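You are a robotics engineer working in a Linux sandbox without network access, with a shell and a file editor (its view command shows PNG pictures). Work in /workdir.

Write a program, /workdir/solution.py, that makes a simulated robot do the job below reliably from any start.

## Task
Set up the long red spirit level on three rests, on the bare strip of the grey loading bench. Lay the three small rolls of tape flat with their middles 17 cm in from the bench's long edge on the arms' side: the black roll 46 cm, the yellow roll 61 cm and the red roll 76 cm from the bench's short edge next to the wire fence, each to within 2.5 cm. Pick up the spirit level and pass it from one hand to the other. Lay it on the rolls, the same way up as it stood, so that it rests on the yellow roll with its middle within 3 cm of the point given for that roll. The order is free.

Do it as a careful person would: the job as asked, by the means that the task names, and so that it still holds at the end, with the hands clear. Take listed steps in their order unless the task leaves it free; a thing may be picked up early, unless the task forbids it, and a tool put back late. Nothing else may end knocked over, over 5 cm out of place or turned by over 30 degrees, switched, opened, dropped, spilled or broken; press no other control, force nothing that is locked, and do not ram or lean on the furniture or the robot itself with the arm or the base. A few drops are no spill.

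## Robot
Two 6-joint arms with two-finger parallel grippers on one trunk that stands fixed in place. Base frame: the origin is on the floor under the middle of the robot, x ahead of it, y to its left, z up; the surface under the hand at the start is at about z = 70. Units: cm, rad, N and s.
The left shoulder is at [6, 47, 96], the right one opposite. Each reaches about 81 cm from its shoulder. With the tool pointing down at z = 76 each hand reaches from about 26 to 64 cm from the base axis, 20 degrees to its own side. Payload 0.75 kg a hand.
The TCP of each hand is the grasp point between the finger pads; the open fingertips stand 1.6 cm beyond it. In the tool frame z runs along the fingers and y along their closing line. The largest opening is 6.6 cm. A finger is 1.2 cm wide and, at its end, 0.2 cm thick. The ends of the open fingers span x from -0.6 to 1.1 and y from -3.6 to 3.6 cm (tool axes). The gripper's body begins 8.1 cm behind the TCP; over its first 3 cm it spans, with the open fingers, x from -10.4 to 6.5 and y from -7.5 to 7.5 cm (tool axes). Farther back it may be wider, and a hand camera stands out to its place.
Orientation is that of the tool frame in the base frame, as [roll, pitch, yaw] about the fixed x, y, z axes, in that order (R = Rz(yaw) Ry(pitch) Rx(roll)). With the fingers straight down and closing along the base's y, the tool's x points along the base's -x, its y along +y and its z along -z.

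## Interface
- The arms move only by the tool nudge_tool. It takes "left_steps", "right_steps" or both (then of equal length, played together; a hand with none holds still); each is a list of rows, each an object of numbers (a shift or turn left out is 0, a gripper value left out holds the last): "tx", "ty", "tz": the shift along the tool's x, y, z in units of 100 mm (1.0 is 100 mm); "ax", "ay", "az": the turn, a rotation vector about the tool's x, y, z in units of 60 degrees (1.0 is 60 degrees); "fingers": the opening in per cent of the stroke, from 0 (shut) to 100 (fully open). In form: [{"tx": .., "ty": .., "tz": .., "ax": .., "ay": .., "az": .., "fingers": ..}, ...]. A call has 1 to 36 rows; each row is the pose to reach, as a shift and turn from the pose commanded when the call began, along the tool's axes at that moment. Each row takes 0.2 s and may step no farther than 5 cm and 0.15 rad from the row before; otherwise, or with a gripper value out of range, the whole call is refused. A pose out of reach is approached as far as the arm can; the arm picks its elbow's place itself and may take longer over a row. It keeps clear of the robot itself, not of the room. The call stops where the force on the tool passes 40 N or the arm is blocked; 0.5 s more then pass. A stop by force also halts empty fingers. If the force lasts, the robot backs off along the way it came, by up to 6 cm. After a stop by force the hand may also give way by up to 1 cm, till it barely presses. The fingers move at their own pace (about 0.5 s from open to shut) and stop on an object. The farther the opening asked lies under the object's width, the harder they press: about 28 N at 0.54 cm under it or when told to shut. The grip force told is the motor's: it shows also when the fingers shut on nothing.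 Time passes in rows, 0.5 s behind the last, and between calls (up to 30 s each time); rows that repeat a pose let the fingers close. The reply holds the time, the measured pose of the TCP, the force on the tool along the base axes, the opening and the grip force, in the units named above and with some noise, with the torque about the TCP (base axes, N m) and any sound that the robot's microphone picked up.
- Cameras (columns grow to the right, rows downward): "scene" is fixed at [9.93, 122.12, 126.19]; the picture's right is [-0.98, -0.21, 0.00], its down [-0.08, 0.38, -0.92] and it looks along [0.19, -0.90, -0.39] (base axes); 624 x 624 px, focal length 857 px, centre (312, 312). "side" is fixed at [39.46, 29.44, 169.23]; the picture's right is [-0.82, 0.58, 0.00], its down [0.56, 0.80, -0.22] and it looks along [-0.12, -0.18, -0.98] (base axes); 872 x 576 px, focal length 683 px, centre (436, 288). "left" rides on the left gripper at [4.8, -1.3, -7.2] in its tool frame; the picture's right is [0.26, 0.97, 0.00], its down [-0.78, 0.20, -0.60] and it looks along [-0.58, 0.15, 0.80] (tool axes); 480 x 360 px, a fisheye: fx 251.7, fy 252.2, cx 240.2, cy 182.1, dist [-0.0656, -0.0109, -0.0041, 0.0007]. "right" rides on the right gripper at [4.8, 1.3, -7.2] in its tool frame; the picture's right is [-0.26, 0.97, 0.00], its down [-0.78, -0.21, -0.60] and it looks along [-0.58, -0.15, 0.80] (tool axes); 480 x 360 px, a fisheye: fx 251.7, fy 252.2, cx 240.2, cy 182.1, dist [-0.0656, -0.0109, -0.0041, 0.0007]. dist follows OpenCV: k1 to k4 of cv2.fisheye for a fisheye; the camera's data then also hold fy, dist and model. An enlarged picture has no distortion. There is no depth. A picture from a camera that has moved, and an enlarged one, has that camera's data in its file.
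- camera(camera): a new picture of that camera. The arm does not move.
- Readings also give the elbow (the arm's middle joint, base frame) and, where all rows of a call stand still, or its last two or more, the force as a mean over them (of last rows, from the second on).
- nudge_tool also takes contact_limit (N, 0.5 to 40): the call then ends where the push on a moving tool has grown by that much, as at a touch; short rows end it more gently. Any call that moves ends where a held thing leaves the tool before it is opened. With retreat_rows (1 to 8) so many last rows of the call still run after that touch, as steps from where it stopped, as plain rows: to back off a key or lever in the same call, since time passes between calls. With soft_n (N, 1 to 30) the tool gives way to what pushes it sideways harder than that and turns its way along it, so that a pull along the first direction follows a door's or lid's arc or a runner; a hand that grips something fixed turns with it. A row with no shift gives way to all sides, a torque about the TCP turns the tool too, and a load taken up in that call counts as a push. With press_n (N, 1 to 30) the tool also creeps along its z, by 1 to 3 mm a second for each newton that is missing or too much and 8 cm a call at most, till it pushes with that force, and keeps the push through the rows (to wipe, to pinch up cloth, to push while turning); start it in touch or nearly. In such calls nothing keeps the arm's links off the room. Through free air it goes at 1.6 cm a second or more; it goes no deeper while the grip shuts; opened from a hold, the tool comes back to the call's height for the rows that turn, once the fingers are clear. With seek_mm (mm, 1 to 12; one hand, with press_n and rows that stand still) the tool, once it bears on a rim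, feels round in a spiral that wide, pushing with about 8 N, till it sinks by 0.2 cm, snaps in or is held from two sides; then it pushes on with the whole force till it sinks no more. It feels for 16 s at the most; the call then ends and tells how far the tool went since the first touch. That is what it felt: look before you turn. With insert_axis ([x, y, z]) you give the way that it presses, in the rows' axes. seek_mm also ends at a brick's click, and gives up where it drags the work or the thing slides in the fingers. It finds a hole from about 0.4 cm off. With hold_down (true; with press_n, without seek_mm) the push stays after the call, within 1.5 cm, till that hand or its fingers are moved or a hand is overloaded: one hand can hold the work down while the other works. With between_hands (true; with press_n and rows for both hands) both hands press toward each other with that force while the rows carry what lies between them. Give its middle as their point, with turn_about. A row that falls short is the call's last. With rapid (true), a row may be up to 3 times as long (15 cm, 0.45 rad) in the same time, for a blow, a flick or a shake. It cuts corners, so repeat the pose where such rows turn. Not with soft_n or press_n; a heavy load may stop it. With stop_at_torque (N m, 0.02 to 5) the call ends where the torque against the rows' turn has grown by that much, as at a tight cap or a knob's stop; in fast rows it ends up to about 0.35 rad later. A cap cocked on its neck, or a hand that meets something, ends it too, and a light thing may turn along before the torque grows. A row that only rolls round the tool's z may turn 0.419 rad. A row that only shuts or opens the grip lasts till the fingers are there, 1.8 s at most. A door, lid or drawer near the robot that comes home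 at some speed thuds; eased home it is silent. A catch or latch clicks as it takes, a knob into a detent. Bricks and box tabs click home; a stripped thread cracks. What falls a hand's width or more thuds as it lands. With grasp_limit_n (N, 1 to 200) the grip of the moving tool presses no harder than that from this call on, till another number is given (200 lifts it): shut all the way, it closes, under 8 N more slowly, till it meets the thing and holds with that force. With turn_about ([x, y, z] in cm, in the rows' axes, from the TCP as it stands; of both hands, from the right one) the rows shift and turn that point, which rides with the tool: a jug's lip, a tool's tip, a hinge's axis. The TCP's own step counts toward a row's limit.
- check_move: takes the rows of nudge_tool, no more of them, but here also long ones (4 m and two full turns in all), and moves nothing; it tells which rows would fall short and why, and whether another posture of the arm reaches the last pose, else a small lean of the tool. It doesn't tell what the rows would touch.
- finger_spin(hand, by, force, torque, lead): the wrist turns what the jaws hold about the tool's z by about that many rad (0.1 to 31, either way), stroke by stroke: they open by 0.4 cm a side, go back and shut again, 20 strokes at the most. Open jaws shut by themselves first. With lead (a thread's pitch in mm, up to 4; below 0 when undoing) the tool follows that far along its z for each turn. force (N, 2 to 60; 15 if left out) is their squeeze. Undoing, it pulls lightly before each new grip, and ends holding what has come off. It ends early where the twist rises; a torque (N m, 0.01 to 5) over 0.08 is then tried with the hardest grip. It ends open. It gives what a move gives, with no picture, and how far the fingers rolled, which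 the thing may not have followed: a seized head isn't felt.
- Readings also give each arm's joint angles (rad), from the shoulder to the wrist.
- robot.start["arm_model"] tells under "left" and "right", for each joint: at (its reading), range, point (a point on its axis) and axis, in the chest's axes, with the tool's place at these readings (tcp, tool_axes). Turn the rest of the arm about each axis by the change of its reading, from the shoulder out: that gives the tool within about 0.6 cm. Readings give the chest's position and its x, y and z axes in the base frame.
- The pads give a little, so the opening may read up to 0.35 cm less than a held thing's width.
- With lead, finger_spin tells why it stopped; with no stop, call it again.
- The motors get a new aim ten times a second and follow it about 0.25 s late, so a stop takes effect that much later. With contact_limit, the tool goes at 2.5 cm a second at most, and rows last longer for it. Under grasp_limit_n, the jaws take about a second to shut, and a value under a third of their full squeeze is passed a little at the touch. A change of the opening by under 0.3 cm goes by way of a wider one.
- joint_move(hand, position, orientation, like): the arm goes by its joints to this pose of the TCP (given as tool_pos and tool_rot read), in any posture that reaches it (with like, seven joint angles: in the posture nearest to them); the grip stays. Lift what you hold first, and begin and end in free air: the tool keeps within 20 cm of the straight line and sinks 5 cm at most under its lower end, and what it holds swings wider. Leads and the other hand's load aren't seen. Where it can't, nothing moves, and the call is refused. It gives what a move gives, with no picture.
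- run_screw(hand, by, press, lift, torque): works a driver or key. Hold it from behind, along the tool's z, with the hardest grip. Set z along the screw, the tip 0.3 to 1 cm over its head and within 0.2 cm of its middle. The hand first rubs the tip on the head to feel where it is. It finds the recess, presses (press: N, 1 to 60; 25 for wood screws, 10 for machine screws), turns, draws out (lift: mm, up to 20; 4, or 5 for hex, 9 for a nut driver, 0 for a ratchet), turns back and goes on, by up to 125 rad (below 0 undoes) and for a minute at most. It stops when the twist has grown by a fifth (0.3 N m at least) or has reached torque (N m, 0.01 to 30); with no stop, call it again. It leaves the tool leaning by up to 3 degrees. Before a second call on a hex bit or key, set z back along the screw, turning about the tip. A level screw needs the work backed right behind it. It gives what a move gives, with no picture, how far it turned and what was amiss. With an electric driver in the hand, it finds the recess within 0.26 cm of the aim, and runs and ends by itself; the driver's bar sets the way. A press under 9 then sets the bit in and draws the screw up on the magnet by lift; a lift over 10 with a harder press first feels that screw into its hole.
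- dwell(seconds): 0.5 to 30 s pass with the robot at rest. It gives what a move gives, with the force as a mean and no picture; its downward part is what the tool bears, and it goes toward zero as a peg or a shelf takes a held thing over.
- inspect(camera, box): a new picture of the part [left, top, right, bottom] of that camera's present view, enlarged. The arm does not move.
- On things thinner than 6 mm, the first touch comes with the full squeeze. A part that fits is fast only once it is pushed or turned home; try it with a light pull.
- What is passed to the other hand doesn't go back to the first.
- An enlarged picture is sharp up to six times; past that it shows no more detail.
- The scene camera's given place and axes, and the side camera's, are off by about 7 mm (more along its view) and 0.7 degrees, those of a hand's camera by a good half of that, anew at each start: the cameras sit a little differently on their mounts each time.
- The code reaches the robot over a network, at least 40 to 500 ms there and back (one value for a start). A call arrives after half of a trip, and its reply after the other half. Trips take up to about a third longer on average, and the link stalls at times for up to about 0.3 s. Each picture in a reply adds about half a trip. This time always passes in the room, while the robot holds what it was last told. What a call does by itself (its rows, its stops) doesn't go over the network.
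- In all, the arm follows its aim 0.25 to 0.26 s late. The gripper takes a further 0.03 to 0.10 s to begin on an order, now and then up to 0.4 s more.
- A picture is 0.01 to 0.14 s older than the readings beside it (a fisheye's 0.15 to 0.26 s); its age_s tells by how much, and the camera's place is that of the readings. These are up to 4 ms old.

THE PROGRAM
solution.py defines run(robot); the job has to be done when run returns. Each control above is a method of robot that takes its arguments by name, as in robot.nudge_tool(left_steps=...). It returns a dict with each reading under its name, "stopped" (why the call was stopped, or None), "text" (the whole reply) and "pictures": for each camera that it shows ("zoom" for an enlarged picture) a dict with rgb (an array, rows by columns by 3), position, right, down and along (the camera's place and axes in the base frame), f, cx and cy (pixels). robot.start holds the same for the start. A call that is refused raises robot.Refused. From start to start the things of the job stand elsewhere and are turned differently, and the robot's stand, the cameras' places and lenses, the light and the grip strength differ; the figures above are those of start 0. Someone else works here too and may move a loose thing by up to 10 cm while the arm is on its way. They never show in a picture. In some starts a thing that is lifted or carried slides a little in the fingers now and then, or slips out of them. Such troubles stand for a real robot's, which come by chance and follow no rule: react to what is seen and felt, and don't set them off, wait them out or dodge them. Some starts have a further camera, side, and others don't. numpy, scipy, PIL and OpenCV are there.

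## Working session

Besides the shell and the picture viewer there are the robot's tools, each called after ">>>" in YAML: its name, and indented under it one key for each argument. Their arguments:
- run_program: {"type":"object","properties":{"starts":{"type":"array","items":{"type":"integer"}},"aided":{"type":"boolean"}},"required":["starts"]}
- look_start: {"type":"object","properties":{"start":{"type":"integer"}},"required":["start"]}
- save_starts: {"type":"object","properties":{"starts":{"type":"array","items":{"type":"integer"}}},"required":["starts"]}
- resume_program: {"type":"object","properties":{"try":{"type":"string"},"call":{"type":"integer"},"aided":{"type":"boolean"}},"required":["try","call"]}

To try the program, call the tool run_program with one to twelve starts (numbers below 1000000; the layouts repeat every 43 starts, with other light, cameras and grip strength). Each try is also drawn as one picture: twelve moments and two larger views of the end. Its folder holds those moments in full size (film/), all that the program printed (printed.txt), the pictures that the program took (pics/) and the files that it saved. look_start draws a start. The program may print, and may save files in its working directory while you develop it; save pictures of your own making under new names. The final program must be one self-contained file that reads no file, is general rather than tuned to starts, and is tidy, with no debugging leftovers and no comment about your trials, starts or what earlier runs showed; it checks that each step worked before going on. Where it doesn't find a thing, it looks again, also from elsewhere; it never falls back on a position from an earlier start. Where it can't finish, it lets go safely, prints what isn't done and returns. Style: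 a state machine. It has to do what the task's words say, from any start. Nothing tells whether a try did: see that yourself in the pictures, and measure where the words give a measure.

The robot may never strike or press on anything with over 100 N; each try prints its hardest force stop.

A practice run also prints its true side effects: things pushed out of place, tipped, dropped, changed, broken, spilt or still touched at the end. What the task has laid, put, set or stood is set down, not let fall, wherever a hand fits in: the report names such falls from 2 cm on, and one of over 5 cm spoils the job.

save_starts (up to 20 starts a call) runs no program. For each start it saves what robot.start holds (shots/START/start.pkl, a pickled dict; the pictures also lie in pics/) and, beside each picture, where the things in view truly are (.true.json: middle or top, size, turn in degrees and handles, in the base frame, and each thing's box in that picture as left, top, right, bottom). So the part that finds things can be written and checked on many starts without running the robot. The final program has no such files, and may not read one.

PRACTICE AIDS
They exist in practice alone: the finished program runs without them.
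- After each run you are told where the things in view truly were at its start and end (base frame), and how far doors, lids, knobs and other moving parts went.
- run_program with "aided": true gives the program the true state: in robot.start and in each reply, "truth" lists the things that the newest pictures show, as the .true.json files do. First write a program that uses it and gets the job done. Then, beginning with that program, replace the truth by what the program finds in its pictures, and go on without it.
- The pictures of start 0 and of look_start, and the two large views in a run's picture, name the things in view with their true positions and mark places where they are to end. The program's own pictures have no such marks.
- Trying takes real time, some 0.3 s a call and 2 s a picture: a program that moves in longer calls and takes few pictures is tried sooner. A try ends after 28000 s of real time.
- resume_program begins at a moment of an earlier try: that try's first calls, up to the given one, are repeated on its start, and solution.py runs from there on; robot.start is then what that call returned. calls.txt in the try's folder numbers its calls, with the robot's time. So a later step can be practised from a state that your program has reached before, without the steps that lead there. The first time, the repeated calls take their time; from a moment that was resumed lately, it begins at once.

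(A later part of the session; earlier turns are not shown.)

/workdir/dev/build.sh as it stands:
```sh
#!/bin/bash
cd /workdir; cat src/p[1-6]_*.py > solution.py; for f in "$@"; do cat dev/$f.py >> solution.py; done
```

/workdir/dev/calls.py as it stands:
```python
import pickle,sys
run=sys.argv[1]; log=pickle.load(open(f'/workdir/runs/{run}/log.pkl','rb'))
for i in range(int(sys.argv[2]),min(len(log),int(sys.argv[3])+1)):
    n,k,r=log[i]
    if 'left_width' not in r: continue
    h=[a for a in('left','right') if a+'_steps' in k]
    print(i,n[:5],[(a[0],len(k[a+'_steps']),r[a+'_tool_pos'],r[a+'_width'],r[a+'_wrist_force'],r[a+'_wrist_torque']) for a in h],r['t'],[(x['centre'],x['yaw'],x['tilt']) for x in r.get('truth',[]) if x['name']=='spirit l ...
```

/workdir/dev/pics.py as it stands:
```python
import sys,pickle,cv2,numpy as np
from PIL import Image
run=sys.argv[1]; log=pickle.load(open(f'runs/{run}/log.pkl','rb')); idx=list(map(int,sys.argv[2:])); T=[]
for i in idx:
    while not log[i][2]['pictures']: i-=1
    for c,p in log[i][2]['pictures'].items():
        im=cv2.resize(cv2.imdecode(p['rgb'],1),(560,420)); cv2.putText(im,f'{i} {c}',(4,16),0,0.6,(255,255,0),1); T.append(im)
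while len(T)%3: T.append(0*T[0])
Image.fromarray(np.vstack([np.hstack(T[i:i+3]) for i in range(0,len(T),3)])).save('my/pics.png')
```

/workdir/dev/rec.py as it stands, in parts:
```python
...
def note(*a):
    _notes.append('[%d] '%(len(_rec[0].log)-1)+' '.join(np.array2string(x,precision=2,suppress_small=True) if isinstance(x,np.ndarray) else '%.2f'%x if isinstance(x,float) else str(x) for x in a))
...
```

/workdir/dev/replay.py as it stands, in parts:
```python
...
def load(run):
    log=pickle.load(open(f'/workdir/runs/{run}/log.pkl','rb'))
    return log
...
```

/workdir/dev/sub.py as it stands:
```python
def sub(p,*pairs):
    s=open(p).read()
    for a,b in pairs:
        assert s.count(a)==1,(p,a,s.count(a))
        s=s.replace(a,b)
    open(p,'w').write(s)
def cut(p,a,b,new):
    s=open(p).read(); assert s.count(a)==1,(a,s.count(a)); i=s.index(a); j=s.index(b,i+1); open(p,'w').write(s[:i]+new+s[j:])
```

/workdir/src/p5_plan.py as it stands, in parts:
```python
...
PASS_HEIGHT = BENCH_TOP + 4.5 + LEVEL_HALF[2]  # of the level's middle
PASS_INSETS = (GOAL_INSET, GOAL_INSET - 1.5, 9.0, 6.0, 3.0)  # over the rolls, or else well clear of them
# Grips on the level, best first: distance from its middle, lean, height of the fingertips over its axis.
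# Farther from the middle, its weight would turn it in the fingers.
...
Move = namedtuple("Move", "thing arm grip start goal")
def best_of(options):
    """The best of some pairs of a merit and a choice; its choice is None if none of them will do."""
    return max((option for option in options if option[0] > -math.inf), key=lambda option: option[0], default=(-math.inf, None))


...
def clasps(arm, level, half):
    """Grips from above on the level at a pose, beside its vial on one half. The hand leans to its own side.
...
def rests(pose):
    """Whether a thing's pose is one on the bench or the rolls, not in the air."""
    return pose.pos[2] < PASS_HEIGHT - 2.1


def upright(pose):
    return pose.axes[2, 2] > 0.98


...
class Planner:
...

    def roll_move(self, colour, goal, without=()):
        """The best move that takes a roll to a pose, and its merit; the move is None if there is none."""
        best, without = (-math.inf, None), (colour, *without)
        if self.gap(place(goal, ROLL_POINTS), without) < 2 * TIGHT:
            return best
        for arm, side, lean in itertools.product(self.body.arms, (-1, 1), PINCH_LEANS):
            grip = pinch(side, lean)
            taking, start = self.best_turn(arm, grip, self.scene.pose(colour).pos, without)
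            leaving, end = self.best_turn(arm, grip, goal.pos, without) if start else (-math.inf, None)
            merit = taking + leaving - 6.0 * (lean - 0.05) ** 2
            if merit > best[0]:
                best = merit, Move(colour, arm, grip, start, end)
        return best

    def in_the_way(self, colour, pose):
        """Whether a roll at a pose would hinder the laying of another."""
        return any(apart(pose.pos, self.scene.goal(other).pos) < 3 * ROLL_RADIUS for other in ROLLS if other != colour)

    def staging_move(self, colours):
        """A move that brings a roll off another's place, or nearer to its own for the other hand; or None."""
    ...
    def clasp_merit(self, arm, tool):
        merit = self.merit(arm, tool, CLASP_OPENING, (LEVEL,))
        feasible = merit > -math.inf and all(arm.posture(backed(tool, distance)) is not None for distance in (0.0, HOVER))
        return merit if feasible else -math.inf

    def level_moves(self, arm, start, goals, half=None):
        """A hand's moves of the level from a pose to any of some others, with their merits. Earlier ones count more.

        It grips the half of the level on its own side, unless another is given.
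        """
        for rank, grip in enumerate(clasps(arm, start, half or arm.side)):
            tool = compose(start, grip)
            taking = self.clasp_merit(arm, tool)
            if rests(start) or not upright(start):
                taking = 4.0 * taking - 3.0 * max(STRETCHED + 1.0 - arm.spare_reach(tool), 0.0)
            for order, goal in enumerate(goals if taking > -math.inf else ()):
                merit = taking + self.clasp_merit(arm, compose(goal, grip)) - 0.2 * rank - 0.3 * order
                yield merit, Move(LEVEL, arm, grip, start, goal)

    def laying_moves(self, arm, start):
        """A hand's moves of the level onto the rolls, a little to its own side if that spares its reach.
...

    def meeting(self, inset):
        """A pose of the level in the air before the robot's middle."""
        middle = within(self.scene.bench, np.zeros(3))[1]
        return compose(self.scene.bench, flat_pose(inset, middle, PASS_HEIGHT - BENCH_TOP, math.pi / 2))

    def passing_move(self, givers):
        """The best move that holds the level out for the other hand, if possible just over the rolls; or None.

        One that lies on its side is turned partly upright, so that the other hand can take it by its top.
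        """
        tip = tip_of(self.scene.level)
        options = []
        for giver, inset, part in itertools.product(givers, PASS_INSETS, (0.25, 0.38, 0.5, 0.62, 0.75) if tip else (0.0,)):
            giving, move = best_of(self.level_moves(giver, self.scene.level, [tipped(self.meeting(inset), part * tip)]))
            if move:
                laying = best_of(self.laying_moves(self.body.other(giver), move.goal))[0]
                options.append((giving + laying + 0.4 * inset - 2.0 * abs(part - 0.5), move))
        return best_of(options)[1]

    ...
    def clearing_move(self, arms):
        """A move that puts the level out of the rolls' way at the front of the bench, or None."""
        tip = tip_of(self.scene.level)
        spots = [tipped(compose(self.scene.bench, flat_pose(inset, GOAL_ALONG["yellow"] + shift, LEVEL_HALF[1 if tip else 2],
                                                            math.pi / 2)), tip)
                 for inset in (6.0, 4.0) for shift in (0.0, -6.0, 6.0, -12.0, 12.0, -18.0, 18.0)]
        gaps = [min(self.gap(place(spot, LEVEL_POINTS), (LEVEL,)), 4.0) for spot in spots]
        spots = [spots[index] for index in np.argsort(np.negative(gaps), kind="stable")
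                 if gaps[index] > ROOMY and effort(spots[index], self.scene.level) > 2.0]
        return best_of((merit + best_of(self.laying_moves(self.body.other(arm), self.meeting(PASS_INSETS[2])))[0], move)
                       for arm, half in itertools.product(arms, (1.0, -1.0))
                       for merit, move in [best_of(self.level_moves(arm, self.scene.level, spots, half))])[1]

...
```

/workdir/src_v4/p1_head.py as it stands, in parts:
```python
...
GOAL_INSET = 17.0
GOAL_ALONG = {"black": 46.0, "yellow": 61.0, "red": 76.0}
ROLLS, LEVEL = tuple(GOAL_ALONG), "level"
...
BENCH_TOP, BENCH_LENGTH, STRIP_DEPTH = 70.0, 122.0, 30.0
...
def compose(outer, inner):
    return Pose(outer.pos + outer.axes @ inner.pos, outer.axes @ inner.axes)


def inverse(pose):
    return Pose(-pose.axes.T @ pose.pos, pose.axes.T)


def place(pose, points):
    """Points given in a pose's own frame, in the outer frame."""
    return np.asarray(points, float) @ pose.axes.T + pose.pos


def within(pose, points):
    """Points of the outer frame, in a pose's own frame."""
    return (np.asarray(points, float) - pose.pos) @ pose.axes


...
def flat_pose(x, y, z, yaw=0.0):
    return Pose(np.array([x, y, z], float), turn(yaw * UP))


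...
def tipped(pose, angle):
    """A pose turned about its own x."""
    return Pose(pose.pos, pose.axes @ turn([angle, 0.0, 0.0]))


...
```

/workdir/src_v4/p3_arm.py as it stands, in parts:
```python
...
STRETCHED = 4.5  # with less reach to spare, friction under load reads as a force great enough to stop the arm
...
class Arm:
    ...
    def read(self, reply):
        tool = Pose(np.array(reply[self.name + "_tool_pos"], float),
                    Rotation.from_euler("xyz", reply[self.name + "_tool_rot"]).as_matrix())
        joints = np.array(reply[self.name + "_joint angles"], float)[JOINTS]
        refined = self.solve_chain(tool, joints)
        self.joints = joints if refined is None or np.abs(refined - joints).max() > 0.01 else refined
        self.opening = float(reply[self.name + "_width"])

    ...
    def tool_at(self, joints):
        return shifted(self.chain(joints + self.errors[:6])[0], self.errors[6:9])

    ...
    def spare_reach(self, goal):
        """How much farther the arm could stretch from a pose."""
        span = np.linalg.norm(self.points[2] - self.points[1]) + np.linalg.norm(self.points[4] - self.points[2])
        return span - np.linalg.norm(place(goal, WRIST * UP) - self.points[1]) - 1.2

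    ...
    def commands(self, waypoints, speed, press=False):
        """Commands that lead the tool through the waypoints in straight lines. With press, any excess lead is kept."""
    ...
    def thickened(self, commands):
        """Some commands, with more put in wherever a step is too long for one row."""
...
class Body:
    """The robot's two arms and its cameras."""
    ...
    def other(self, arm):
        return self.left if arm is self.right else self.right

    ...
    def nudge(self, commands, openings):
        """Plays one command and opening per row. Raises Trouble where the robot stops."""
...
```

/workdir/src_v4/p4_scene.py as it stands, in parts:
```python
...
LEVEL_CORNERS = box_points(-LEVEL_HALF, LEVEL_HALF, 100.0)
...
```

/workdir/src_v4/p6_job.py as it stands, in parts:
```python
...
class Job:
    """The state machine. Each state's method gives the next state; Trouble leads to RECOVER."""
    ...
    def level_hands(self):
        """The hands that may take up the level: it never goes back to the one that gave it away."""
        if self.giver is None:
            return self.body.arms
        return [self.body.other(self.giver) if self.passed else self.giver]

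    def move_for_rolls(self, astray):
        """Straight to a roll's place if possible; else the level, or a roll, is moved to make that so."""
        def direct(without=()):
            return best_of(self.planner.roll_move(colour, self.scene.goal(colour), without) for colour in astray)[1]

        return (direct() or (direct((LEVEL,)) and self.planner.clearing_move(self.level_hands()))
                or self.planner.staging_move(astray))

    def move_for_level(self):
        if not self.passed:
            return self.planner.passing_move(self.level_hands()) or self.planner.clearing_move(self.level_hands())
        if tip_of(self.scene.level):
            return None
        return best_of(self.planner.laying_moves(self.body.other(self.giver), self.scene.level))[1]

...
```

```bash
cd /workdir && python3 - <<'E'
exec(open('dev/sub.py').read())
sub('src/p5_plan.py',
("PASS_INSETS = (GOAL_INSET, GOAL_INSET - 1.5, 9.0, 6.0, 3.0)  # over the rolls, or else well clear of them\n",
 "# Places for the pass, over the rolls or else well clear of them: inset, part of the way from the robot's middle to the goal.\n"
 "MEETINGS = (*itertools.product((GOAL_INSET, GOAL_INSET - 1.5), (0.0, 0.25, 0.5)), (9.0, 0.0), (6.0, 0.0), (3.0, 0.0))\n"),
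("""        It grips the half of the level on its own side, unless another is given.
        \"\"\"
        for rank, grip in enumerate(clasps(arm, start, half or arm.side)):
            tool = compose(start, grip)
            taking = self.clasp_merit(arm, tool)
            if rests(start) or not upright(start):
                taking = 4.0 * taking - 3.0 * max(STRETCHED + 1.0 - arm.spare_reach(tool), 0.0)
            for order, goal in enumerate(goals if taking > -math.inf else ()):
                merit = taking + self.clasp_merit(arm, compose(goal, grip)) - 0.2 * rank - 0.3 * order
                yield merit, Move(LEVEL, arm, grip, start, goal)
""","""        It grips the half of the level on its own side, unless another is given. A stretched arm can lower
        the level and take it farther out, but hardly lift it or draw it in.
        \"\"\"
        lifts = rests(start) or not upright(start)
        for rank, grip in enumerate(clasps(arm, start, half or arm.side)):
            tool = compose(start, grip)
            taking = (4.0 if lifts else 1.0) * self.clasp_merit(arm, tool)
            for order, goal in enumerate(goals if taking > -math.inf else ()):
                end = compose(goal, grip)
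                drawn = min(STRETCHED + 1.0, math.inf if lifts else arm.spare_reach(end)) - arm.spare_reach(tool)
                merit = taking + self.clasp_merit(arm, end) - (3.0 if lifts else 1.5) * max(drawn, 0.0) - 0.2 * rank - 0.3 * order
                yield merit, Move(LEVEL, arm, grip, start, goal)
"""),
("""    def meeting(self, inset):
        \"\"\"A pose of the level in the air before the robot's middle.\"\"\"
        middle = within(self.scene.bench, np.zeros(3))[1]
        return compose(self.scene.bench, flat_pose(inset, middle, PASS_HEIGHT - BENCH_TOP, math.pi / 2))
""","""    def meeting(self, inset, part=0.0):
        \"\"\"A pose of the level in the air before the robot's middle, or a part of the way along toward its place.\"\"\"
        along = np.interp(part, (0, 1), (within(self.scene.bench, np.zeros(3))[1], GOAL_ALONG["yellow"]))
        return compose(self.scene.bench, flat_pose(inset, along, PASS_HEIGHT - BENCH_TOP, math.pi / 2))
"""),
("""        for giver, inset, part in itertools.product(givers, PASS_INSETS, (0.25, 0.38, 0.5, 0.62, 0.75) if tip else (0.0,)):
            giving, move = best_of(self.level_moves(giver, self.scene.level, [tipped(self.meeting(inset), part * tip)]))
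            if move:
                laying = best_of(self.laying_moves(self.body.other(giver), move.goal))[0]
                options.append((giving + laying + 0.4 * inset - 2.0 * abs(part - 0.5), move))
""","""        for giver, spot, part in itertools.product(givers, MEETINGS, (0.25, 0.38, 0.5, 0.62, 0.75) if tip else (0.0,)):
            giving, move = best_of(self.level_moves(giver, self.scene.level, [tipped(self.meeting(*spot), part * tip)]))
            if move:
                laying = best_of(self.laying_moves(self.body.other(giver), move.goal))[0]
                options.append((giving + laying + 0.4 * spot[0] - 2.0 * abs(part - 0.5), move))
"""),
("self.meeting(PASS_INSETS[2])","self.meeting(9.0)"))
E
(python3 dev/fake.py 2 5 6 7 10 12 21 0 3 > my/a.txt & python3 dev/fake.py 25 26 28 30 31 37 4 9 1 > my/b.txt; wait); cat my/a.txt my/b.txt | sed -E 's/^([0-9]+) .*\| (l[LR] )/\1 \2/' | cut -c1-200
```

```text
2 lR l0.48 -90>-90 m6.0 off-3.7 roll0 sp16/2 | lay l0.57 off4.5 shift0.0 sp3.5/3.4 | OK t182 c69 p22 cpu4.9 q5 0.46 dq 0.21 short 0
5 lR l0.48 -90>-90 m6.0 off-3.7 roll0 sp20/2 | lay l0.57 off4.5 shift0.0 sp3.5/3.5 | OK t183 c69 p22 cpu5.0 q5 0.46 dq 0.21 short 0
6 lR l0.48 -90>-90 m6.0 to[15.5 58.5  7.1] off-3.7 roll0 sp19/2 | lay l0.48 off3.7 shift0.0 sp4.8/4.9 | OK t189 c71 p22 cpu4.5 q5 0.45 dq 0.17 short 0
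7 lL l0.48 90>90 m6.0 off3.7 roll0 sp14/2 | lay l0.57 off-4.5 shift0.0 sp3.5/3.4 | OK t186 c70 p22 cpu6.4 q5 0.40 dq 0.21 short 0
10 lL l0.48 90>90 m6.0 off3.7 roll0 sp16/2 | lay l0.57 off-4.5 shift0.0 sp3.5/3.4 | OK t186 c70 p22 cpu4.5 q5 0.35 dq 0.21 short 0
12 lL l0.57 90>90 m5.9 to[15.5 63.5  7.1] off4.5 roll0 sp8/3 | lay l0.48 off-3.7 shift0.0 sp4.8/4.9 | OK t185 c70 p22 cpu3.8 q5 0.42 dq 0.17 short 0
21 lR l0.57 -90>-90 m5.8 to[ 4.  61.   2.6] off-5.2 roll0 sp5/10 | lay l0.57 off-5.2 shift-0.0 sp5.4/10.3 | Not done: the black roll is not in its place; the yellow roll is not in its place; the level
0 lR l0.48 -90>-90 m6.0 to[17.  56.   7.1] off-3.7 roll0 sp13/6 | lay l0.48 off3.7 shift0.0 sp6.1/9.1 | OK t187 c71 p22 cpu5.7 q5 0.37 dq 0.17 short 0
3 lL l0.48 90>90 m6.0 to[17.  56.   7.1] off3.7 roll0 sp30/6 | lay l0.48 off-3.7 shift0.0 sp6.1/2.7 | OK t191 c70 p22 cpu5.5 q5 0.41 dq 0.22 short 0
25 lL l0.48 90>90 m6.0 to[17.  57.2  7.1] off3.7 roll0 sp21/3 | lay l0.57 off-4.5 shift-1.4 sp2.8/1.8 | OK t215 c82 p24 cpu4.6 q5 0.39 dq 0.26 short 0
26 lL l0.48 90>90 m6.0 off3.7 roll0 sp15/2 | lay l0.57 off-4.5 shift0.0 sp3.5/3.5 | OK t190 c71 p22 cpu5.5 q5 0.50 dq 0.21 short 0
28 lL l0.48 90>90 m6.0 to[15.5 63.5  7.1] off3.7 roll0 sp11/2 | lay l0.48 off-3.7 shift0.0 sp4.8/4.9 | OK t190 c71 p22 cpu4.5 q5 0.36 dq 0.20 short 0
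30 lL l0.48 90>90 m6.0 to[15.5 63.5  7.1] off3.7 roll0 sp13/2 | lay l0.48 off-3.7 shift0.0 sp4.8/4.9 | OK t190 c71 p22 cpu5.0 q5 0.50 dq 0.18 short 0
31 lL l0.57 90>90 m6.0 to[15.5 63.5  7.1] off4.5 roll0 sp8/3 | lay l0.48 off-3.7 shift0.0 sp4.8/4.9 | OK t189 c71 p22 cpu4.6 q5 0.48 dq 0.17 short 0
37 lR l0.48 -90>-90 m6.0 off-3.7 roll0 sp13/2 | lay l0.57 off4.5 shift0.0 sp3.5/3.5 | OK t184 c69 p22 cpu4.2 q5 0.54 dq 0.21 short 0
4 lR l0.48 -90>-90 m6.0 to[17.  56.   7.1] off-3.7 roll0 sp18/6 | lay l0.48 off3.7 shift0.0 sp6.1/9.0 | OK t183 c70 p22 cpu5.5 q5 0.42 dq 0.17 short 0
9 lL l0.48 90>90 m6.0 to[17.  66.   7.1] off3.7 roll0 sp13/6 | lay l0.48 off-3.7 shift0.0 sp6.1/9.0 | OK t185 c70 p22 cpu5.6 q5 0.39 dq 0.19 short 0
1 lL l0.48 90>90 m6.0 off3.7 roll0 sp15/10 | lay l0.48 off-3.7 shift0.0 sp9.8/9.8 | OK t181 c70 p22 cpu6.6 q5 0.33 dq 0.19 short 0
```

```bash
cd /workdir && grep -E "^21 " my/a.txt my/fake.txt | cut -c1-1200; grep -E "^25 " my/b.txt my/fake.txt | cut -c1-500; python3 -c "
import json;L=json.load(open('dev/layouts.json'));print(L[21]);print(L[25])"
```

```text
my/a.txt:21 rL l0.10 -11>-30 m6.0 sp10/8 | lR l0.48 -90>-90 m6.0 to[ 4.  61.   2.6] off-3.7 roll0 sp11/8 | lay l0.48 off-3.7 shift-0.0 sp11.4/8.0 | lR l0.48 -90>-90 m6.0 to[ 4.  67.   2.6] off-3.7 roll0 sp8/3 | lay l0.48 off-3.7 shift6.0 sp7.7/3.3 | lR l0.57 -90>-90 m5.8 to[ 4.  61.   2.6] off-5.2 roll0 sp5/10 | lay l0.57 off-5.2 shift-0.0 sp5.4/10.3 | lR l0.48 -90>-90 m6.0 to[ 4.  67.   2.6] off-3.7 roll0 sp8/3 | lay l0.48 off-3.7 shift6.0 sp7.7/3.3 | lR l0.57 -90>-90 m5.8 to[ 4.  61.   2.6] off-5.2 roll0 sp5/10 | lay l0.57 off-5.2 shift-0.0 sp5.4/10.3 | lR l0.48 -90>-90 m6.0 to[ 4.  67.   2.6] off-3.7 roll0 sp8/3 | lay l0.48 off-3.7 shift6.0 sp7.7/3.3 | lR l0.57 -90>-90 m5.8 to[ 4.  61.   2.6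] off-5.2 roll0 sp5/10 | lay l0.57 off-5.2 shift-0.0 sp5.4/10.3 | lR l0.48 -90>-90 m6.0 to[ 4.  67.   2.6] off-3.7 roll0 sp8/3 | lay l0.48 off-3.7 shift6.0 sp7.7/3.3 | lR l0.57 -90>-90 m5.8 to[ 4.  61.   2.6] off-5.2 roll0 sp5/10 | lay l0.57 off-5.2 shift-0.0 sp5.4/10.3 | lR l0.48 -90>-90 m6.0 to[ 4.  67.   2.6] off-3.7 roll0 sp8/3 | lay l0.48 off-3.7 shift6.0 sp7.7/3.3 | lR l0.57 -90>-90 m5.8 to[ 4.  61.   2.6] off-5.2 roll0 sp5/10 | lay l0.57 off-5.2 shift-0.0 sp5.4/10.3 | lR l0.48 -90>-90 
my/fake.txt:21 rL l0.10 -11>-30 m6.0 sp10/8 | yR l0.55 79>50 m6.0 to[14. 61.  0.] sp11/2 | bR l0.25 32>50 m6.0 sp13/5 | yL l0.35 -33>-31 m5.9 sp6/4 | lR l0.48 -90>-90 m6.0 to[15.5 56.   7.1] off-3.7 roll0 sp11/3 | lay l0.48 off3.7 shift0.0 sp3.3/4.9 | OK t214 c83 p24 cpu7.5 q5 0.48 dq 0.19 short 0
my/b.txt:25 rL l0.25 -32>-30 m5.9 sp7/11 | yR l0.55 29>39 m5.9 to[14. 61.  0.] sp6/2 | bR l0.25 36>50 m6.0 sp9/5 | yL l0.35 -33>-31 m5.9 sp6/4 | lL l0.48 90>90 m6.0 to[17.  57.2  7.1] off3.7 roll0 sp21/3 | lay l0.57 off-4.5 shift-1.4 sp2.8/1.8 | OK t215 c82 p24 cpu4.6 q5 0.39 dq 0.26 short 0
my/fake.txt:25 rL l0.25 -32>-30 m5.9 sp7/11 | yR l0.55 29>39 m5.9 to[14. 61.  0.] sp6/2 | bR l0.25 36>50 m6.0 sp9/5 | yL l0.35 -33>-31 m5.9 sp6/4 | lL l0.48 90>90 m6.0 to[17.  56.   7.1] off3.7 roll0 sp21/2 | lay l0.57 off-4.5 shift-1.4 sp3.5/1.8 | OK t216 c82 p24 cpu5.7 q5 0.39 dq 0.26 short 0
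{'s': 21, 'xc': 49.5, 'yc': 5.0, 'rolls': [[48.9, -19.8], [45.3, -8.5], [56.1, 37.0]], 'level': [38.7, 0.7, 72.6], 'yaw': 90.0, 'cloth': [49.8, 51.8, 70.3]}
{'s': 25, 'xc': 49.5, 'yc': 5.0, 'rolls': [[50.5, -15.1], [54.0, -5.6], [59.5, 26.5]], 'level': [38.5, 15.0, 72.6], 'yaw': 90.0, 'cloth': None}
```

```bash
cd /workdir && python3 - <<'E'
exec(open('dev/sub.py').read())
cut('src/p6_job.py','    def move_for_rolls(self, astray):','    def move_for_level(self):','''    def move_for_rolls(self, astray):
        """Straight to a roll's place if possible; else the level, or a roll, is moved to make that so."""
        move = self.planner.direct_move(astray)
        if move:
            return move
        level, clearing = self.scene.level, self.planner.clearing_move(self.level_hands())
        if clearing:
            self.scene.level = clearing.goal
            move = self.planner.direct_move(astray) and clearing
            self.scene.level = level
        at_front = within(self.scene.bench, place(level, LEVEL_CORNERS))[:, 0].max() < 10.0
        return move or self.planner.staging_move(astray) or (None if at_front else clearing)

''')
sub('src/p5_plan.py',
('''    def roll_move(self, colour, goal, without=()):
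        """The best move that takes a roll to a pose, and its merit; the move is None if there is none."""
        best, without = (-math.inf, None), (colour, *without)
''','''    def roll_move(self, colour, goal):
        """The best move that takes a roll to a pose, and its merit; the move is None if there is none."""
        best, without = (-math.inf, None), (colour,)
'''),
('''    def in_the_way(self, colour, pose):''','''    def direct_move(self, colours):
        """The best move that takes one of some rolls straight to its place, or None."""
        return best_of(self.roll_move(colour, self.scene.goal(colour)) for colour in colours)[1]

    def in_the_way(self, colour, pose):'''))
E
grep -n "def move_for_level" -A3 src/p6_job.py | head; (python3 dev/fake.py $(seq 0 21) > my/a.txt & python3 dev/fake.py $(seq 22 42) > my/b.txt; wait); cat my/a.txt my/b.txt > my/fake.txt; grep -c "OK t" my/fake.txt; grep -v "OK t" my/fake.txt | cut -c1-300; awk -F'|' 'NF>6' my/fake.txt | cut -c1-330
```

```text
232:    def move_for_level(self):
233-        if not self.passed:
234-            return self.planner.passing_move(self.level_hands()) or self.planner.clearing_move(self.level_hands())
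235-        if tip_of(self.scene.level):
43
21 rL l0.10 -11>-30 m6.0 sp10/8 | yR l0.55 79>50 m6.0 to[14. 61.  0.] sp11/2 | bR l0.25 32>50 m6.0 sp13/5 | yL l0.35 -33>-31 m5.9 sp6/4 | lR l0.48 -90>-90 m6.0 to[15.5 58.5  7.1] off-3.7 roll0 sp11/2 | lay l0.48 off3.7 shift0.0 sp4.8/4.9 | OK t215 c83 p24 cpu8.1 q5 0.48 dq 0.19 short 0
25 rL l0.25 -32>-30 m5.9 sp7/11 | yR l0.55 29>39 m5.9 to[14. 61.  0.] sp6/2 | bR l0.25 36>50 m6.0 sp9/5 | yL l0.35 -33>-31 m5.9 sp6/4 | lL l0.48 90>90 m6.0 to[17.  57.2  7.1] off3.7 roll0 sp21/3 | lay l0.57 off-4.5 shift-1.4 sp2.8/1.8 | OK t215 c82 p24 cpu8.2 q5 0.39 dq 0.26 short 0
```

```bash
cd /workdir && cat > dev/e7.py <<'E'


# ---- experiment: the level is let fall on its way to the pass, at a chosen inset
_move0=Body.move; _carry0=Job.carry; _st={}
def _carry(job):
    if 'job' not in _st or _st['job'] is not job: _st.clear(); _st.update(job=job,left=1)
    _st['armed']=job.move.thing==LEVEL and _st['left']>0 and not rests(job.move.goal)
    try: return _carry0(job)
    finally: _st['armed']=False
def _move(body,arm,way,speed,opening=None,press=False):
    if not(_st.get('armed') and speed==9.0): return _move0(body,arm,way,speed,opening,press)
    job=_st['job']; _st['left']-=1
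    rng=np.random.default_rng(int(abs(job.scene.bench.pos[0])*1e4)); want=rng.uniform(10.5,14.5)
    cmds=arm.thickened(arm.commands(way,speed))
    ins=np.array([within(job.scene.bench,compose(arm.tool_at(c),inverse(job.move.grip)).pos)[0] for c in cmds])
    k=max(int(np.argmax(ins>want))-1,0); cmds+=cmds[-1:]*max(1,k+5-len(cmds))
    note('DROP at inset',want,'row',k,len(cmds)); print('drop at inset %.1f'%want)
    for f in range(0,len(cmds),36): body.nudge({arm:cmds[f:f+36]},[3.2 if k<=i<k+3 else 0.0 for i in range(f,f+36)])
Body.move=_move; Job.carry=_carry
E
dev/build.sh rec trace e7
```

```text
(no output)
```

>>> run_program:
  starts: [216,217,218,219,223,224]
  aided: true

```text
start 216: the program ran to its end; ended at 281 s after 176 calls; force stops 0; side effects: none; picture: runs/016_start216/film.png
truly, at the start (base frame, cm): insulating tape middle [37.8, 34.6, 70.9], turned -35.0 degrees; loading bench bare strip top [39.5, 0.0, 70.0], turned 90.0 degrees; insulating tape middle [38.1, -12.9, 70.9], turned 82.0 degrees; insulating tape middle [38.5, -0.2, 70.9], turned 94.0 degrees; spirit level middle [27.0, -4.3, 72.6], turned 90.0 degrees; battery cell middle [68.2, 18.8, 84.7], turned 90.0 degrees; battery cell middle [68.3, 31.2, 84.7], turned 90.0 degrees; battery cell middle [68.3, -6.2, 84.7], turned 90.0 degrees; battery cell middle [68.2, 6.3, 84.7], turned 90.0 degrees; battery cell middle [68.3, -18.6, 84.7], turned 90.0 degrees; microfibre cloth middle [39.7, 46.8, 70.3], its own corners [[30.5, 56.5, 70.3], [30.0, 38.0, 70.3], [48.4, 37.3, 70.4], [49.1, 55.8, 70.3]], 100% lying open; battery cell middle [68.3, 43.6, 84.7], turned 90.0 degrees; battery cell middle [68.3, -31.1, 84.7], turned 90.0 degrees
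truly, at the end (base frame, cm): insulating tape middle [42.3, 14.8, 70.9], turned -57.0 degrees; loading bench bare strip top [39.5, 0.0, 70.0], turned 90.0 degrees; insulating tape middle [42.2, -14.6, 70.9], turned 77.0 degrees; insulating tape middle [42.2, -0.1, 70.9], turned 105.0 degrees; spirit level middle [42.4, -0.2, 74.5], turned 90.0 degrees; microfibre cloth middle [39.7, 46.8, 70.3], its own corners [[30.5, 56.5, 70.3], [29.9, 38.0, 70.3], [48.5, 37.3, 70.3], [49.1, 55.8, 70.3]], 100% lying open; battery cell middle [68.3, 43.6, 84.7], turned 90.0 degrees; battery cell middle [68.3, -43.5, 84.7], turned 90.0 degrees; battery cell middle [68.3, 31.2, 84.7], turned 90.0 degrees; battery cell middle [68.3, -31.1, 84.7], turned 90.0 degrees
drop at inset 13.3
CARRY: the right hand doesn't hold the thing: its fingers are 0.0 cm apart
CARRY: the level has slid down in the right hand
Done: the level rests on the three rolls.

start 217: the program ran to its end; ended at 191 s after 127 calls; force stops 0; side effects: none; picture: runs/016_start217/film.png
truly, at the start (base frame, cm): insulating tape middle [47.8, 20.8, 70.9], turned -38.0 degrees; loading bench bare strip top [49.5, 0.0, 70.0], turned 90.0 degrees; insulating tape middle [56.4, -32.3, 70.9], turned 12.0 degrees; insulating tape middle [48.2, -2.7, 70.9], turned -48.0 degrees; spirit level middle [36.5, -3.6, 72.6], turned 90.0 degrees; battery cell middle [78.3, -18.6, 84.7], turned 90.0 degrees; battery cell middle [78.3, -6.2, 84.7], turned 90.0 degrees; battery cell middle [78.3, -31.2, 84.7], turned 90.0 degrees
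truly, at the end (base frame, cm): insulating tape middle [52.4, 14.5, 70.9], turned -26.0 degrees; loading bench bare strip top [49.5, 0.0, 70.0], turned 90.0 degrees; insulating tape middle [52.3, -15.2, 70.9], turned 46.0 degrees; insulating tape middle [59.8, -1.8, 70.9], turned -63.0 degrees; spirit level middle [41.4, -0.8, 71.1], turned 90.0 degrees; microfibre cloth middle [49.8, 46.8, 70.3], its own corners [[40.5, 56.6, 70.3], [39.9, 38.0, 70.3], [58.5, 37.3, 70.3], [59.1, 55.9, 70.3]], 100% lying open
drop at inset 14.3
CARRY: the right hand doesn't hold the thing: its fingers are 0.0 cm apart
No hand can make the next move.
Not done: the yellow roll is not in its place; the level is not in its place; the level has not been passed

start 218: the program ran to its end; ended at 249 s after 152 calls; force stops 0; side effects: none; picture: runs/016_start218/film.png
truly, at the start (base frame, cm): insulating tape middle [43.3, 27.5, 70.9], turned 159.0 degrees; loading bench bare strip top [44.5, 5.0, 70.0], turned 90.0 degrees; insulating tape middle [40.2, -27.7, 70.9], turned 105.0 degrees; insulating tape middle [41.0, 2.3, 70.9], turned -73.0 degrees; spirit level middle [31.2, 18.8, 72.6], turned 90.0 degrees; battery cell middle [73.2, 23.7, 84.7], turned 90.0 degrees; battery cell middle [73.2, 11.3, 84.7], turned 90.0 degrees; battery cell middle [73.3, 36.2, 84.7], turned 90.0 degrees; battery cell middle [73.3, -1.2, 84.7], turned 90.0 degrees; microfibre cloth middle [44.8, 51.8, 70.3], its own corners [[35.5, 61.6, 70.3], [34.9, 43.0, 70.3], [53.5, 42.3, 70.3], [54.1, 60.9, 70.3]], 100% lying open
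truly, at the end (base frame, cm): insulating tape middle [47.4, 19.5, 70.9], turned 152.0 degrees; loading bench bare strip top [44.5, 5.0, 70.0], turned 90.0 degrees; insulating tape middle [47.3, -9.9, 70.9], turned 132.0 degrees; insulating tape middle [47.4, 4.4, 70.9], turned -53.0 degrees; spirit level middle [47.5, 5.3, 74.5], turned 90.0 degrees; microfibre cloth middle [44.8, 51.8, 70.3], its own corners [[35.5, 61.6, 70.3], [34.9, 43.0, 70.3], [53.5, 42.3, 70.3], [54.1, 60.9, 70.3]], 100% lying open; battery cell middle [73.3, -38.6, 84.7], turned 90.0 degrees; battery cell middle [73.3, 36.2, 84.7], turned 90.0 degrees; battery cell middle [73.3, 48.6, 84.7], turned 90.0 degrees
drop at inset 10.9
CARRY: the left hand doesn't hold the thing: its fingers are 0.0 cm apart
Done: the level rests on the three rolls.

start 219: the program ran to its end; ended at 273 s after 170 calls; force stops 0; side effects: none; picture: runs/016_start219/film.png
truly, at the start (base frame, cm): insulating tape middle [51.4, 42.5, 70.9], turned 134.0 degrees; loading bench bare strip top [44.5, 5.0, 70.0], turned 90.0 degrees; insulating tape middle [48.0, -12.5, 70.9], turned 148.0 degrees; insulating tape middle [42.1, 0.3, 70.9], turned 177.0 degrees; spirit level middle [35.1, -4.6, 72.6], turned 90.0 degrees; battery cell middle [73.2, 23.7, 84.7], turned 90.0 degrees; battery cell middle [73.2, 11.3, 84.7], turned 90.0 degrees; battery cell middle [73.3, -1.2, 84.7], turned 90.0 degrees; battery cell middle [73.3, -13.6, 84.7], turned 90.0 degrees; battery cell middle [73.3, 36.2, 84.7], turned 90.0 degrees; microfibre cloth middle [44.8, 51.7, 70.5], its own corners [[35.5, 61.5, 70.3], [35.0, 42.9, 70.3], [53.1, 42.6, 72.6], [54.1, 60.8, 70.3]], 100% lying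 open; battery cell middle [73.3, -26.2, 84.7], turned 90.0 degrees
truly, at the end (base frame, cm): insulating tape middle [47.3, 19.9, 70.9], turned 128.0 degrees; loading bench bare strip top [44.5, 5.0, 70.0], turned 90.0 degrees; insulating tape middle [47.3, -9.5, 70.9], turned 155.0 degrees; insulating tape middle [47.6, 4.5, 70.9], turned -178.0 degrees; spirit level middle [47.5, 4.7, 74.5], turned 90.0 degrees; microfibre cloth middle [44.8, 51.7, 70.3], its own corners [[35.5, 61.5, 70.3], [35.0, 42.9, 70.3], [53.5, 42.3, 70.3], [54.1, 60.8, 70.3]], 100% lying open; battery cell middle [73.3, -38.6, 84.7], turned 90.0 degrees
PICK: the left hand doesn't hold the thing: its fingers are 0.0 cm apart
drop at inset 12.6
CARRY: the right hand doesn't hold the thing: its fingers are 0.0 cm apart
Done: the level rests on the three rolls.

start 223: the program ran to its end; ended at 244 s after 148 calls; force stops 0; side effects: none; picture: runs/016_start223/film.png
truly, at the start (base frame, cm): insulating tape middle [50.3, 23.8, 70.9], turned -179.0 degrees; loading bench bare strip top [39.5, 0.0, 70.0], turned 90.0 degrees; insulating tape middle [49.2, -19.7, 70.9], turned 33.0 degrees; insulating tape middle [44.0, -5.2, 70.9], turned -56.0 degrees; spirit level middle [27.9, -2.4, 72.6], turned 90.0 degrees; battery cell middle [68.3, -18.6, 84.7], turned 90.0 degrees; battery cell middle [68.3, -6.2, 84.7], turned 90.0 degrees; battery cell middle [68.3, -31.2, 84.7], turned 90.0 degrees; battery cell middle [68.2, 6.3, 84.7], turned 90.0 degrees; battery cell middle [68.2, 18.7, 84.7], turned 90.0 degrees; battery cell middle [68.3, -43.6, 84.7], turned 90.0 degrees; battery cell middle [68.3, 31.2, 84.7], turned 90.0 degrees
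truly, at the end (base frame, cm): insulating tape middle [42.4, 14.8, 70.9], turned 169.0 degrees; loading bench bare strip top [39.5, 0.0, 70.0], turned 90.0 degrees; insulating tape middle [42.3, -14.3, 70.9], turned 49.0 degrees; insulating tape middle [42.3, 0.7, 70.9], turned -45.0 degrees; spirit level middle [42.6, -0.1, 74.5], turned 90.0 degrees; microfibre cloth middle [39.8, 46.8, 70.3], its own corners [[30.5, 56.6, 70.3], [29.9, 38.0, 70.3], [48.5, 37.3, 70.3], [49.1, 55.9, 70.3]], 100% lying open; battery cell middle [68.3, -43.6, 84.7], turned 90.0 degrees; battery cell middle [68.3, -31.2, 84.7], turned 90.0 degrees; battery cell middle [68.3, 31.2, 84.7], turned 90.0 degrees
drop at inset 12.3
CARRY: the right hand doesn't hold the thing: its fingers are 0.0 cm apart
Done: the level rests on the three rolls.

start 224: the program ran to its end; ended at 316 s after 187 calls; force stops 0; side effects: none; picture: runs/016_start224/film.png
truly, at the start (base frame, cm): insulating tape middle [45.3, 17.8, 70.9], turned 150.0 degrees; loading bench bare strip top [44.5, -5.0, 70.0], turned 90.0 degrees; insulating tape middle [33.4, -34.4, 70.9], turned -171.0 degrees; insulating tape middle [49.8, -23.3, 70.9], turned -127.0 degrees; spirit level middle [31.0, -4.8, 72.6], turned 90.0 degrees; battery cell middle [73.3, -36.2, 84.7], turned 90.0 degrees; battery cell middle [73.3, -23.6, 84.7], turned 90.0 degrees; battery cell middle [73.3, -48.6, 84.7], turned 90.0 degrees; battery cell middle [73.3, -11.2, 84.7], turned 90.0 degrees; battery cell middle [73.2, 1.3, 84.7], turned 90.0 degrees; battery cell middle [73.2, 13.7, 84.7], turned 90.0 degrees
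truly, at the end (base frame, cm): insulating tape middle [47.2, 9.7, 70.9], turned 163.0 degrees; loading bench bare strip top [44.5, -5.0, 70.0], turned 90.0 degrees; insulating tape middle [47.4, -19.9, 70.9], turned -159.0 degrees; insulating tape middle [47.5, -5.0, 70.9], turned -90.0 degrees; spirit level middle [47.5, -4.6, 74.5], turned 90.0 degrees; microfibre cloth middle [44.8, 41.8, 70.3], its own corners [[35.5, 51.6, 70.3], [34.9, 33.0, 70.3], [53.5, 32.3, 70.3], [54.1, 50.9, 70.3]], 100% lying open; battery cell middle [73.3, -36.2, 84.7], turned 90.0 degrees; battery cell middle [73.3, -48.6, 84.7], turned 90.0 degrees; battery cell middle [73.3, 38.6, 84.7], turned 90.0 degrees
PICK: the right hand doesn't hold the thing: its fingers are 0.0 cm apart
CARRY: stopped in row 7 (left hand): the held thing left the tool; the commanded pose is now the measured one
drop at inset 13.8
CARRY: the left hand doesn't hold the thing: its fingers are 0.0 cm apart
Done: the level rests on the three rolls.
```

```bash
cd /workdir; for r in 216 217 218 219 223 224; do echo == $r; sed -n '/DROP/,$p' runs/016_start$r/notes.txt | grep -vE "settle|FIND|CHECK|FINISH" | sed -E 's/T\[[^]]*\]//g; s/ +/ /g' | cut -c1-150 | head -$( [ $r = 217 ] && echo 8 || echo 22 ) | awk '/-> CHECK/{exit} {print}' | grep -vE "look.*\]$" | grep -E "DROP|TROUBLE|CHOOSE ->|RECOVER|follow|HAND_OVER|LAY ->|STOP" ; done; grep -E "STOPPED" -B4 -A6 runs/016_start224/notes.txt | grep -v settle | cut -c1-230
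```

```text
== 216
[99] DROP at inset 13.29 row 6 12
[100] carry TROUBLE the right hand doesn't hold the thing: its fingers are 0.0 cm apart
[106] t172 RECOVER -> CHOOSE L[35.9,-1.8,72.6] y89.0 t0
[106] t172 CHOOSE -> PICK level right lean0.48 h-90>-89 from[36.1 -1.9 72.6] to[42.3 0.4 77.1] merit6.0 
[122] carry TROUBLE the level has slid down in the right hand
[131] t206 RECOVER -> CHOOSE L[36.0,-1.6,72.6] y90.0 t0
[131] t206 CHOOSE -> PICK level right lean0.48 h-90>-89 from[36.2 -1.3 72.7] to[42.3 0.4 77.1] merit6.0 
[150] follow left [42.46 0.34 77.28] shift [-0.03 -0.11 0.09] turn [-0.68 0.16 0.03] | L[42.2,-0.1,77.1] y90.0 t0
[159] t250 HAND_OVER -> CARRY w2.17 F32.7 held[42.4 0.3 77.3] L[42.2,-0.1,77.0] y90.0 t0
[168] t262 LAY -> CHOOSE L[42.4,-0.2,74.5] y90.0 t0
== 217
[95] DROP at inset 14.25 row 11 23
[96] carry TROUBLE the right hand doesn't hold the thing: its fingers are 0.0 cm apart
[102] t153 RECOVER -> CHOOSE L[45.0,-1.3,71.1] y89.0 t90
[102] t153 CHOOSE -> PICK level right lean0.48 h-91>-90 from[45.1 -1.4 71. ] to[41.4 0.2 71.1] merit6.0 
== 218
[99] DROP at inset 10.88 row 8 18
[100] carry TROUBLE the left hand doesn't hold the thing: its fingers are 0.0 cm apart
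[106] t168 RECOVER -> CHOOSE L[38.7,9.2,72.6] y90.0 t0
[106] t168 CHOOSE -> PICK level left lean0.48 h90>90 from[38.2 9.9 72.6] to[46.8 0.2 77.1] merit6.0 
[124] follow right [46.84 0.23 77.55] shift [ 0.06 -0.06 0.42] turn [ 2.46 -1.19 -0.19] | L[47.1,-0.2,77.1] y90.0 t1
[135] t213 HAND_OVER -> CARRY w2.18 F25.3 held[46.6 0.2 77.5] L[47.0,-0.2,76.9] y90.0 t2
[144] t229 LAY -> CHOOSE L[47.5,5.3,74.5] y90.0 t0
== 219
[115] DROP at inset 12.64 row 3 11
[116] carry TROUBLE the right hand doesn't hold the thing: its fingers are 0.0 cm apart
[122] t190 RECOVER -> CHOOSE L[39.3,-2.6,72.6] y90.0 t0
[122] t190 CHOOSE -> PICK level right lean0.48 h-90>-90 from[39.6 -2.9 72.6] to[47.5 1. 77.1] merit6.0 
[141] follow left [47.7 0.78 77.3 ] shift [-0.16 -0.05 0.01] turn [0.44 0.97 0.22] | L[47.2,0.7,77.0] y91.0 t1
[150] t235 HAND_OVER -> CARRY w2.18 F27.6 held[47.8 0.6 77.3] L[47.4,0.7,77.0] y90.0 t0
[159] t247 LAY -> CHOOSE L[47.5,4.7,74.5] y90.0 t0
== 223
[95] DROP at inset 12.30 row 5 12
[96] carry TROUBLE the right hand doesn't hold the thing: its fingers are 0.0 cm apart
[102] t167 RECOVER -> CHOOSE L[34.7,-1.3,72.6] y90.0 t0
[102] t167 CHOOSE -> PICK level right lean0.48 h-90>-90 from[35.4 -1.6 72.6] to[42.9 -0. 77.1] merit6.0 
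[122] follow left [42.74 0.34 77.58] shift [0.25 0.25 0.58] turn [1.82 0.59 0.56] | L[42.0,0.3,77.1] y90.0 t0
[131] t213 HAND_OVER -> CARRY w2.19 F33.4 held[43. 0.1 77.9] L[42.3,0.2,77.3] y90.0 t0
[140] t225 LAY -> CHOOSE L[42.6,-0.1,74.5] y90.0 t0
== 224
[129] DROP at inset 13.80 row 6 12
[130] carry TROUBLE the left hand doesn't hold the thing: its fingers are 0.0 cm apart
[136] t226 RECOVER -> CHOOSE L[40.9,-1.9,72.6] y89.0 t0
[136] t226 CHOOSE -> PICK level left lean0.48 h88>90 from[41. -2.1 72.6] to[47.3 -0.4 77.1] merit6.0 
[154] follow right [47.54 -0.23 77.24] shift [ 0.03 -0.23 0.11] turn [ 0.9 -0.87 -0.22] | L[47.2,0.2,77.0] y90.0 t1
[166] t277 HAND_OVER -> CARRY w2.16 F29.6 held[47.6 -0.1 77.4] L[47.4,0.3,76.9] y90.0 t0
[176] t291 LAY -> CHOOSE L[47.5,-4.6,74.5] y90.0 t0
[104]    look left y[47.7 -5.3 70. ] l[31.2 -5.  72.6] yaw89.3 tip0.0 [] | T[47.2,9.7,70.9] T[47.4,-19.9,70.9] T[47.5,-5.0,70.9] L[31.0,-4.8,72.6] y90.0 t0
[106] t179 PICK -> CARRY w2.16 F30.1 held[31.3 -5.1 72.7] T[47.2,9.7,70.9] T[47.4,-19.9,70.9] T[47.5,-5.0,70.9] L[31.1,-4.8,72.6] y90.0 t0
[109] STOPPED stopped in row 7 (left hand): the held thing left the tool; the commanded pose is now the measured one
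[109] carry TROUBLE stopped in row 7 (left hand): the held thing left the tool; the commanded pose is now the measured one
[115]    look left y[47.7 -5.3 70. ] l[31.6 -5.1 72.6] yaw88.9 tip0.0 [] | T[47.2,9.7,70.9] T[47.4,-19.9,70.9] T[47.5,-5.0,70.9] L[31.4,-4.9,72.6] y89.0 t0
[115] t192 RECOVER -> CHOOSE  T[47.2,9.7,70.9] T[47.4,-19.9,70.9] T[47.5,-5.0,70.9] L[31.4,-4.9,72.6] y89.0 t0
[115] t192 CHOOSE -> PICK level left lean0.48 h89>90 from[31.6 -5.1 72.6] to[47.3 -0.4 77.1] merit6.0 
[118]    look left y[47.7 -5.3 70. ] l[31.6 -5.  72.6] yaw88.8 tip0.0 [] | T[47.2,9.7,70.9] T[47.4,-19.9,70.9] T[47.5,-5.0,70.9] L[31.4,-4.9,72.6] y89.0 t0
```

```bash
cd /workdir && sed -n '/DROP/,$p' runs/016_start217/notes.txt | cut -c1-250; python3 dev/calls.py 016_start216 116 123 | cut -c1-250; python3 dev/calls.py 016_start224 105 110 | cut -c1-250; python3 dev/pics.py 016_start217 102 106 110 113 117 127
```

```text
[95] DROP at inset 14.25 row 11 23
[96] carry TROUBLE the right hand doesn't hold the thing: its fingers are 0.0 cm apart
[102]    look right b[ 52.5 -15.   70. ] y[59.8 -1.6 70. ] l[45.1 -1.4 71. ] yaw88.9 tip-1.6 [0] | T[52.4,14.5,70.9] T[52.3,-15.2,70.9] T[59.8,-1.8,70.9] L[45.0,-1.3,71.1] y89.0 t90
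[102] t153 RECOVER -> CHOOSE  T[52.4,14.5,70.9] T[52.3,-15.2,70.9] T[59.8,-1.8,70.9] L[45.0,-1.3,71.1] y89.0 t90
[102] t153 CHOOSE -> PICK level right lean0.48 h-91>-90 from[45.1 -1.4 71. ] to[41.4  0.2 71.1] merit6.0 
[105]    look right y[60.  -1.6 70. ] l[45.2 -1.4 71. ] yaw88.7 tip-1.6 [0] | T[52.4,14.5,70.9] T[52.3,-15.2,70.9] T[59.8,-1.8,70.9] L[45.0,-1.3,71.1] y89.0 t90
[106]    settle [ 0.   -0.11  0.1 ] lead [0.22 0.5  0.11] F [-11.2, -9.4, 6.0] spare10.7
[107]    settle [-0.06  0.05  0.05] lead [0.27 0.34 0.16] F [-10.3, -9.3, 6.0] spare9.9
[109]    look right l[45.3 -0.  71.1] yaw88.7 tip-1.6 [0] | T[52.4,14.5,70.9] T[52.3,-15.2,70.9] T[59.8,-1.8,70.9] L[45.0,-1.3,71.1] y89.0 t90
[110]    settle [-0.04  0.05 -0.01] lead [0.12 0.25 0.19] F [-13.4, -11.5, 4.2] spare8.6
[111]    settle [-0.01 -0.05  0.  ] lead [0.21 0.46 0.23] F [-11.1, -11.4, 7.3] spare7.6
[112] t167 PICK -> CARRY w5.18 F22.2 held[45.3  0.  71.1] T[52.4,14.5,70.9] T[52.3,-15.2,70.9] T[59.8,-1.8,70.9] L[44.9,-1.3,71.1] y89.0 t90
[115]    settle [-0.09  0.2  -0.07] lead [0.66 0.53 3.3 ] F [15.2, 14.0, -14.4] spare8.0
[118] t174 CARRY -> LAY w5.18 F22.2 held[41.5  0.2 77.2] T[52.4,14.5,70.9] T[52.3,-15.2,70.9] T[59.8,-1.8,70.9] L[41.1,-1.1,77.3] y90.0 t90
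[119]    settle [0.22 0.04 0.12] lead [0.47 0.42 0.69] F [-7.6, -7.5, 3.5] spare10.2
[126]    look right y[60.  -1.6 70. ] l[41.7 -0.8 71. ] yaw90.6 tip-1.6 [0] | T[52.4,14.5,70.9] T[52.3,-15.2,70.9] T[59.8,-1.8,70.9] L[41.4,-0.8,71.1] y90.0 t90
[126] t184 LAY -> CHOOSE  T[52.4,14.5,70.9] T[52.3,-15.2,70.9] T[59.8,-1.8,70.9] L[41.4,-0.8,71.1] y90.0 t90
[126] t184 CHOOSE -> FINISH  
[127] t191 FINISH -> END bench[ 35.6  -60.87  70.  ] 0.17 edges[13, 1] b[ 52.7 -15.   70. ] y[59.9 -1.6 70. ] r[52.4 14.8 70. ] l[41.7 -0.8 71. ] left[ 0.4  0.1  0.  -1.8 -0.9 -2.5] right[-1.   0.  -0.3  3.4 -0.8  0.4] T[52.4,14.5,70.9] T[52.3,-15.2,
116 nudge [('r', 2, [36.59, -5.56, 73.52], 5.2, [1.2, -0.2, 3.7], [0.05, 0.06, 0.04])] 187.1 [([35.9, -1.8, 72.6], 89.0, 0)] 
117 nudge [('r', 3, [36.56, -5.61, 73.47], 2.2, [5.2, 4.1, 4.9], [-0.38, 0.24, 0.29])] 188.6 [([35.9, -1.8, 72.6], 89.0, 0)] 
118 dwell [] 189.7 [([35.9, -1.8, 72.6], 89.0, 0)] 
120 nudge [('r', 7, [36.4, -5.74, 78.0], 2.2, [10.0, 11.1, -15.9], [0.0, -0.3, -0.27])] 192.1 [([35.8, -1.9, 77.1], 90.0, 0)] 
121 dwell [] 193.2 [([35.8, -1.9, 77.2], 90.0, 0)] 
123 nudge [('r', 2, [36.44, -5.6, 78.14], 2.2, [-7.2, -7.2, -5.6], [0.05, -0.3, -0.23])] 194.6 [([35.9, -1.8, 77.3], 90.0, 0)] 
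105 nudge [('l', 5, [31.49, -0.5, 73.46], 5.2, [-7.2, 13.6, 7.7], [0.18, 0.29, -0.19])] 177.4 [([31.0, -4.8, 72.6], 90.0, 0)] 
106 nudge [('l', 3, [31.51, -0.65, 73.44], 2.16, [-3.6, 7.2, 7.0], [0.5, 0.33, -0.24])] 179.1 [([31.1, -4.8, 72.6], 90.0, 0)] 
107 dwell [] 180.4 [([31.1, -4.9, 72.6], 90.0, 0)] 
109 nudge [('l', 7, [31.64, -1.1, 78.81], 0.0, [-1.5, 1.9, 0.0], [-0.01, 0.05, 0.06])] 183.2 [([31.4, -4.9, 72.6], 89.0, 0)] stopped in row 7 (left hand): the held thing left the tool; the commanded pose is now the measured one
110 nudge [('l', 2, [31.66, -1.07, 78.8], 0.0, [-2.7, 1.9, -4.5], [-0.18, -0.18, 0.15])] 184.3 [([31.4, -4.9, 72.6], 89.0, 0)] 
```

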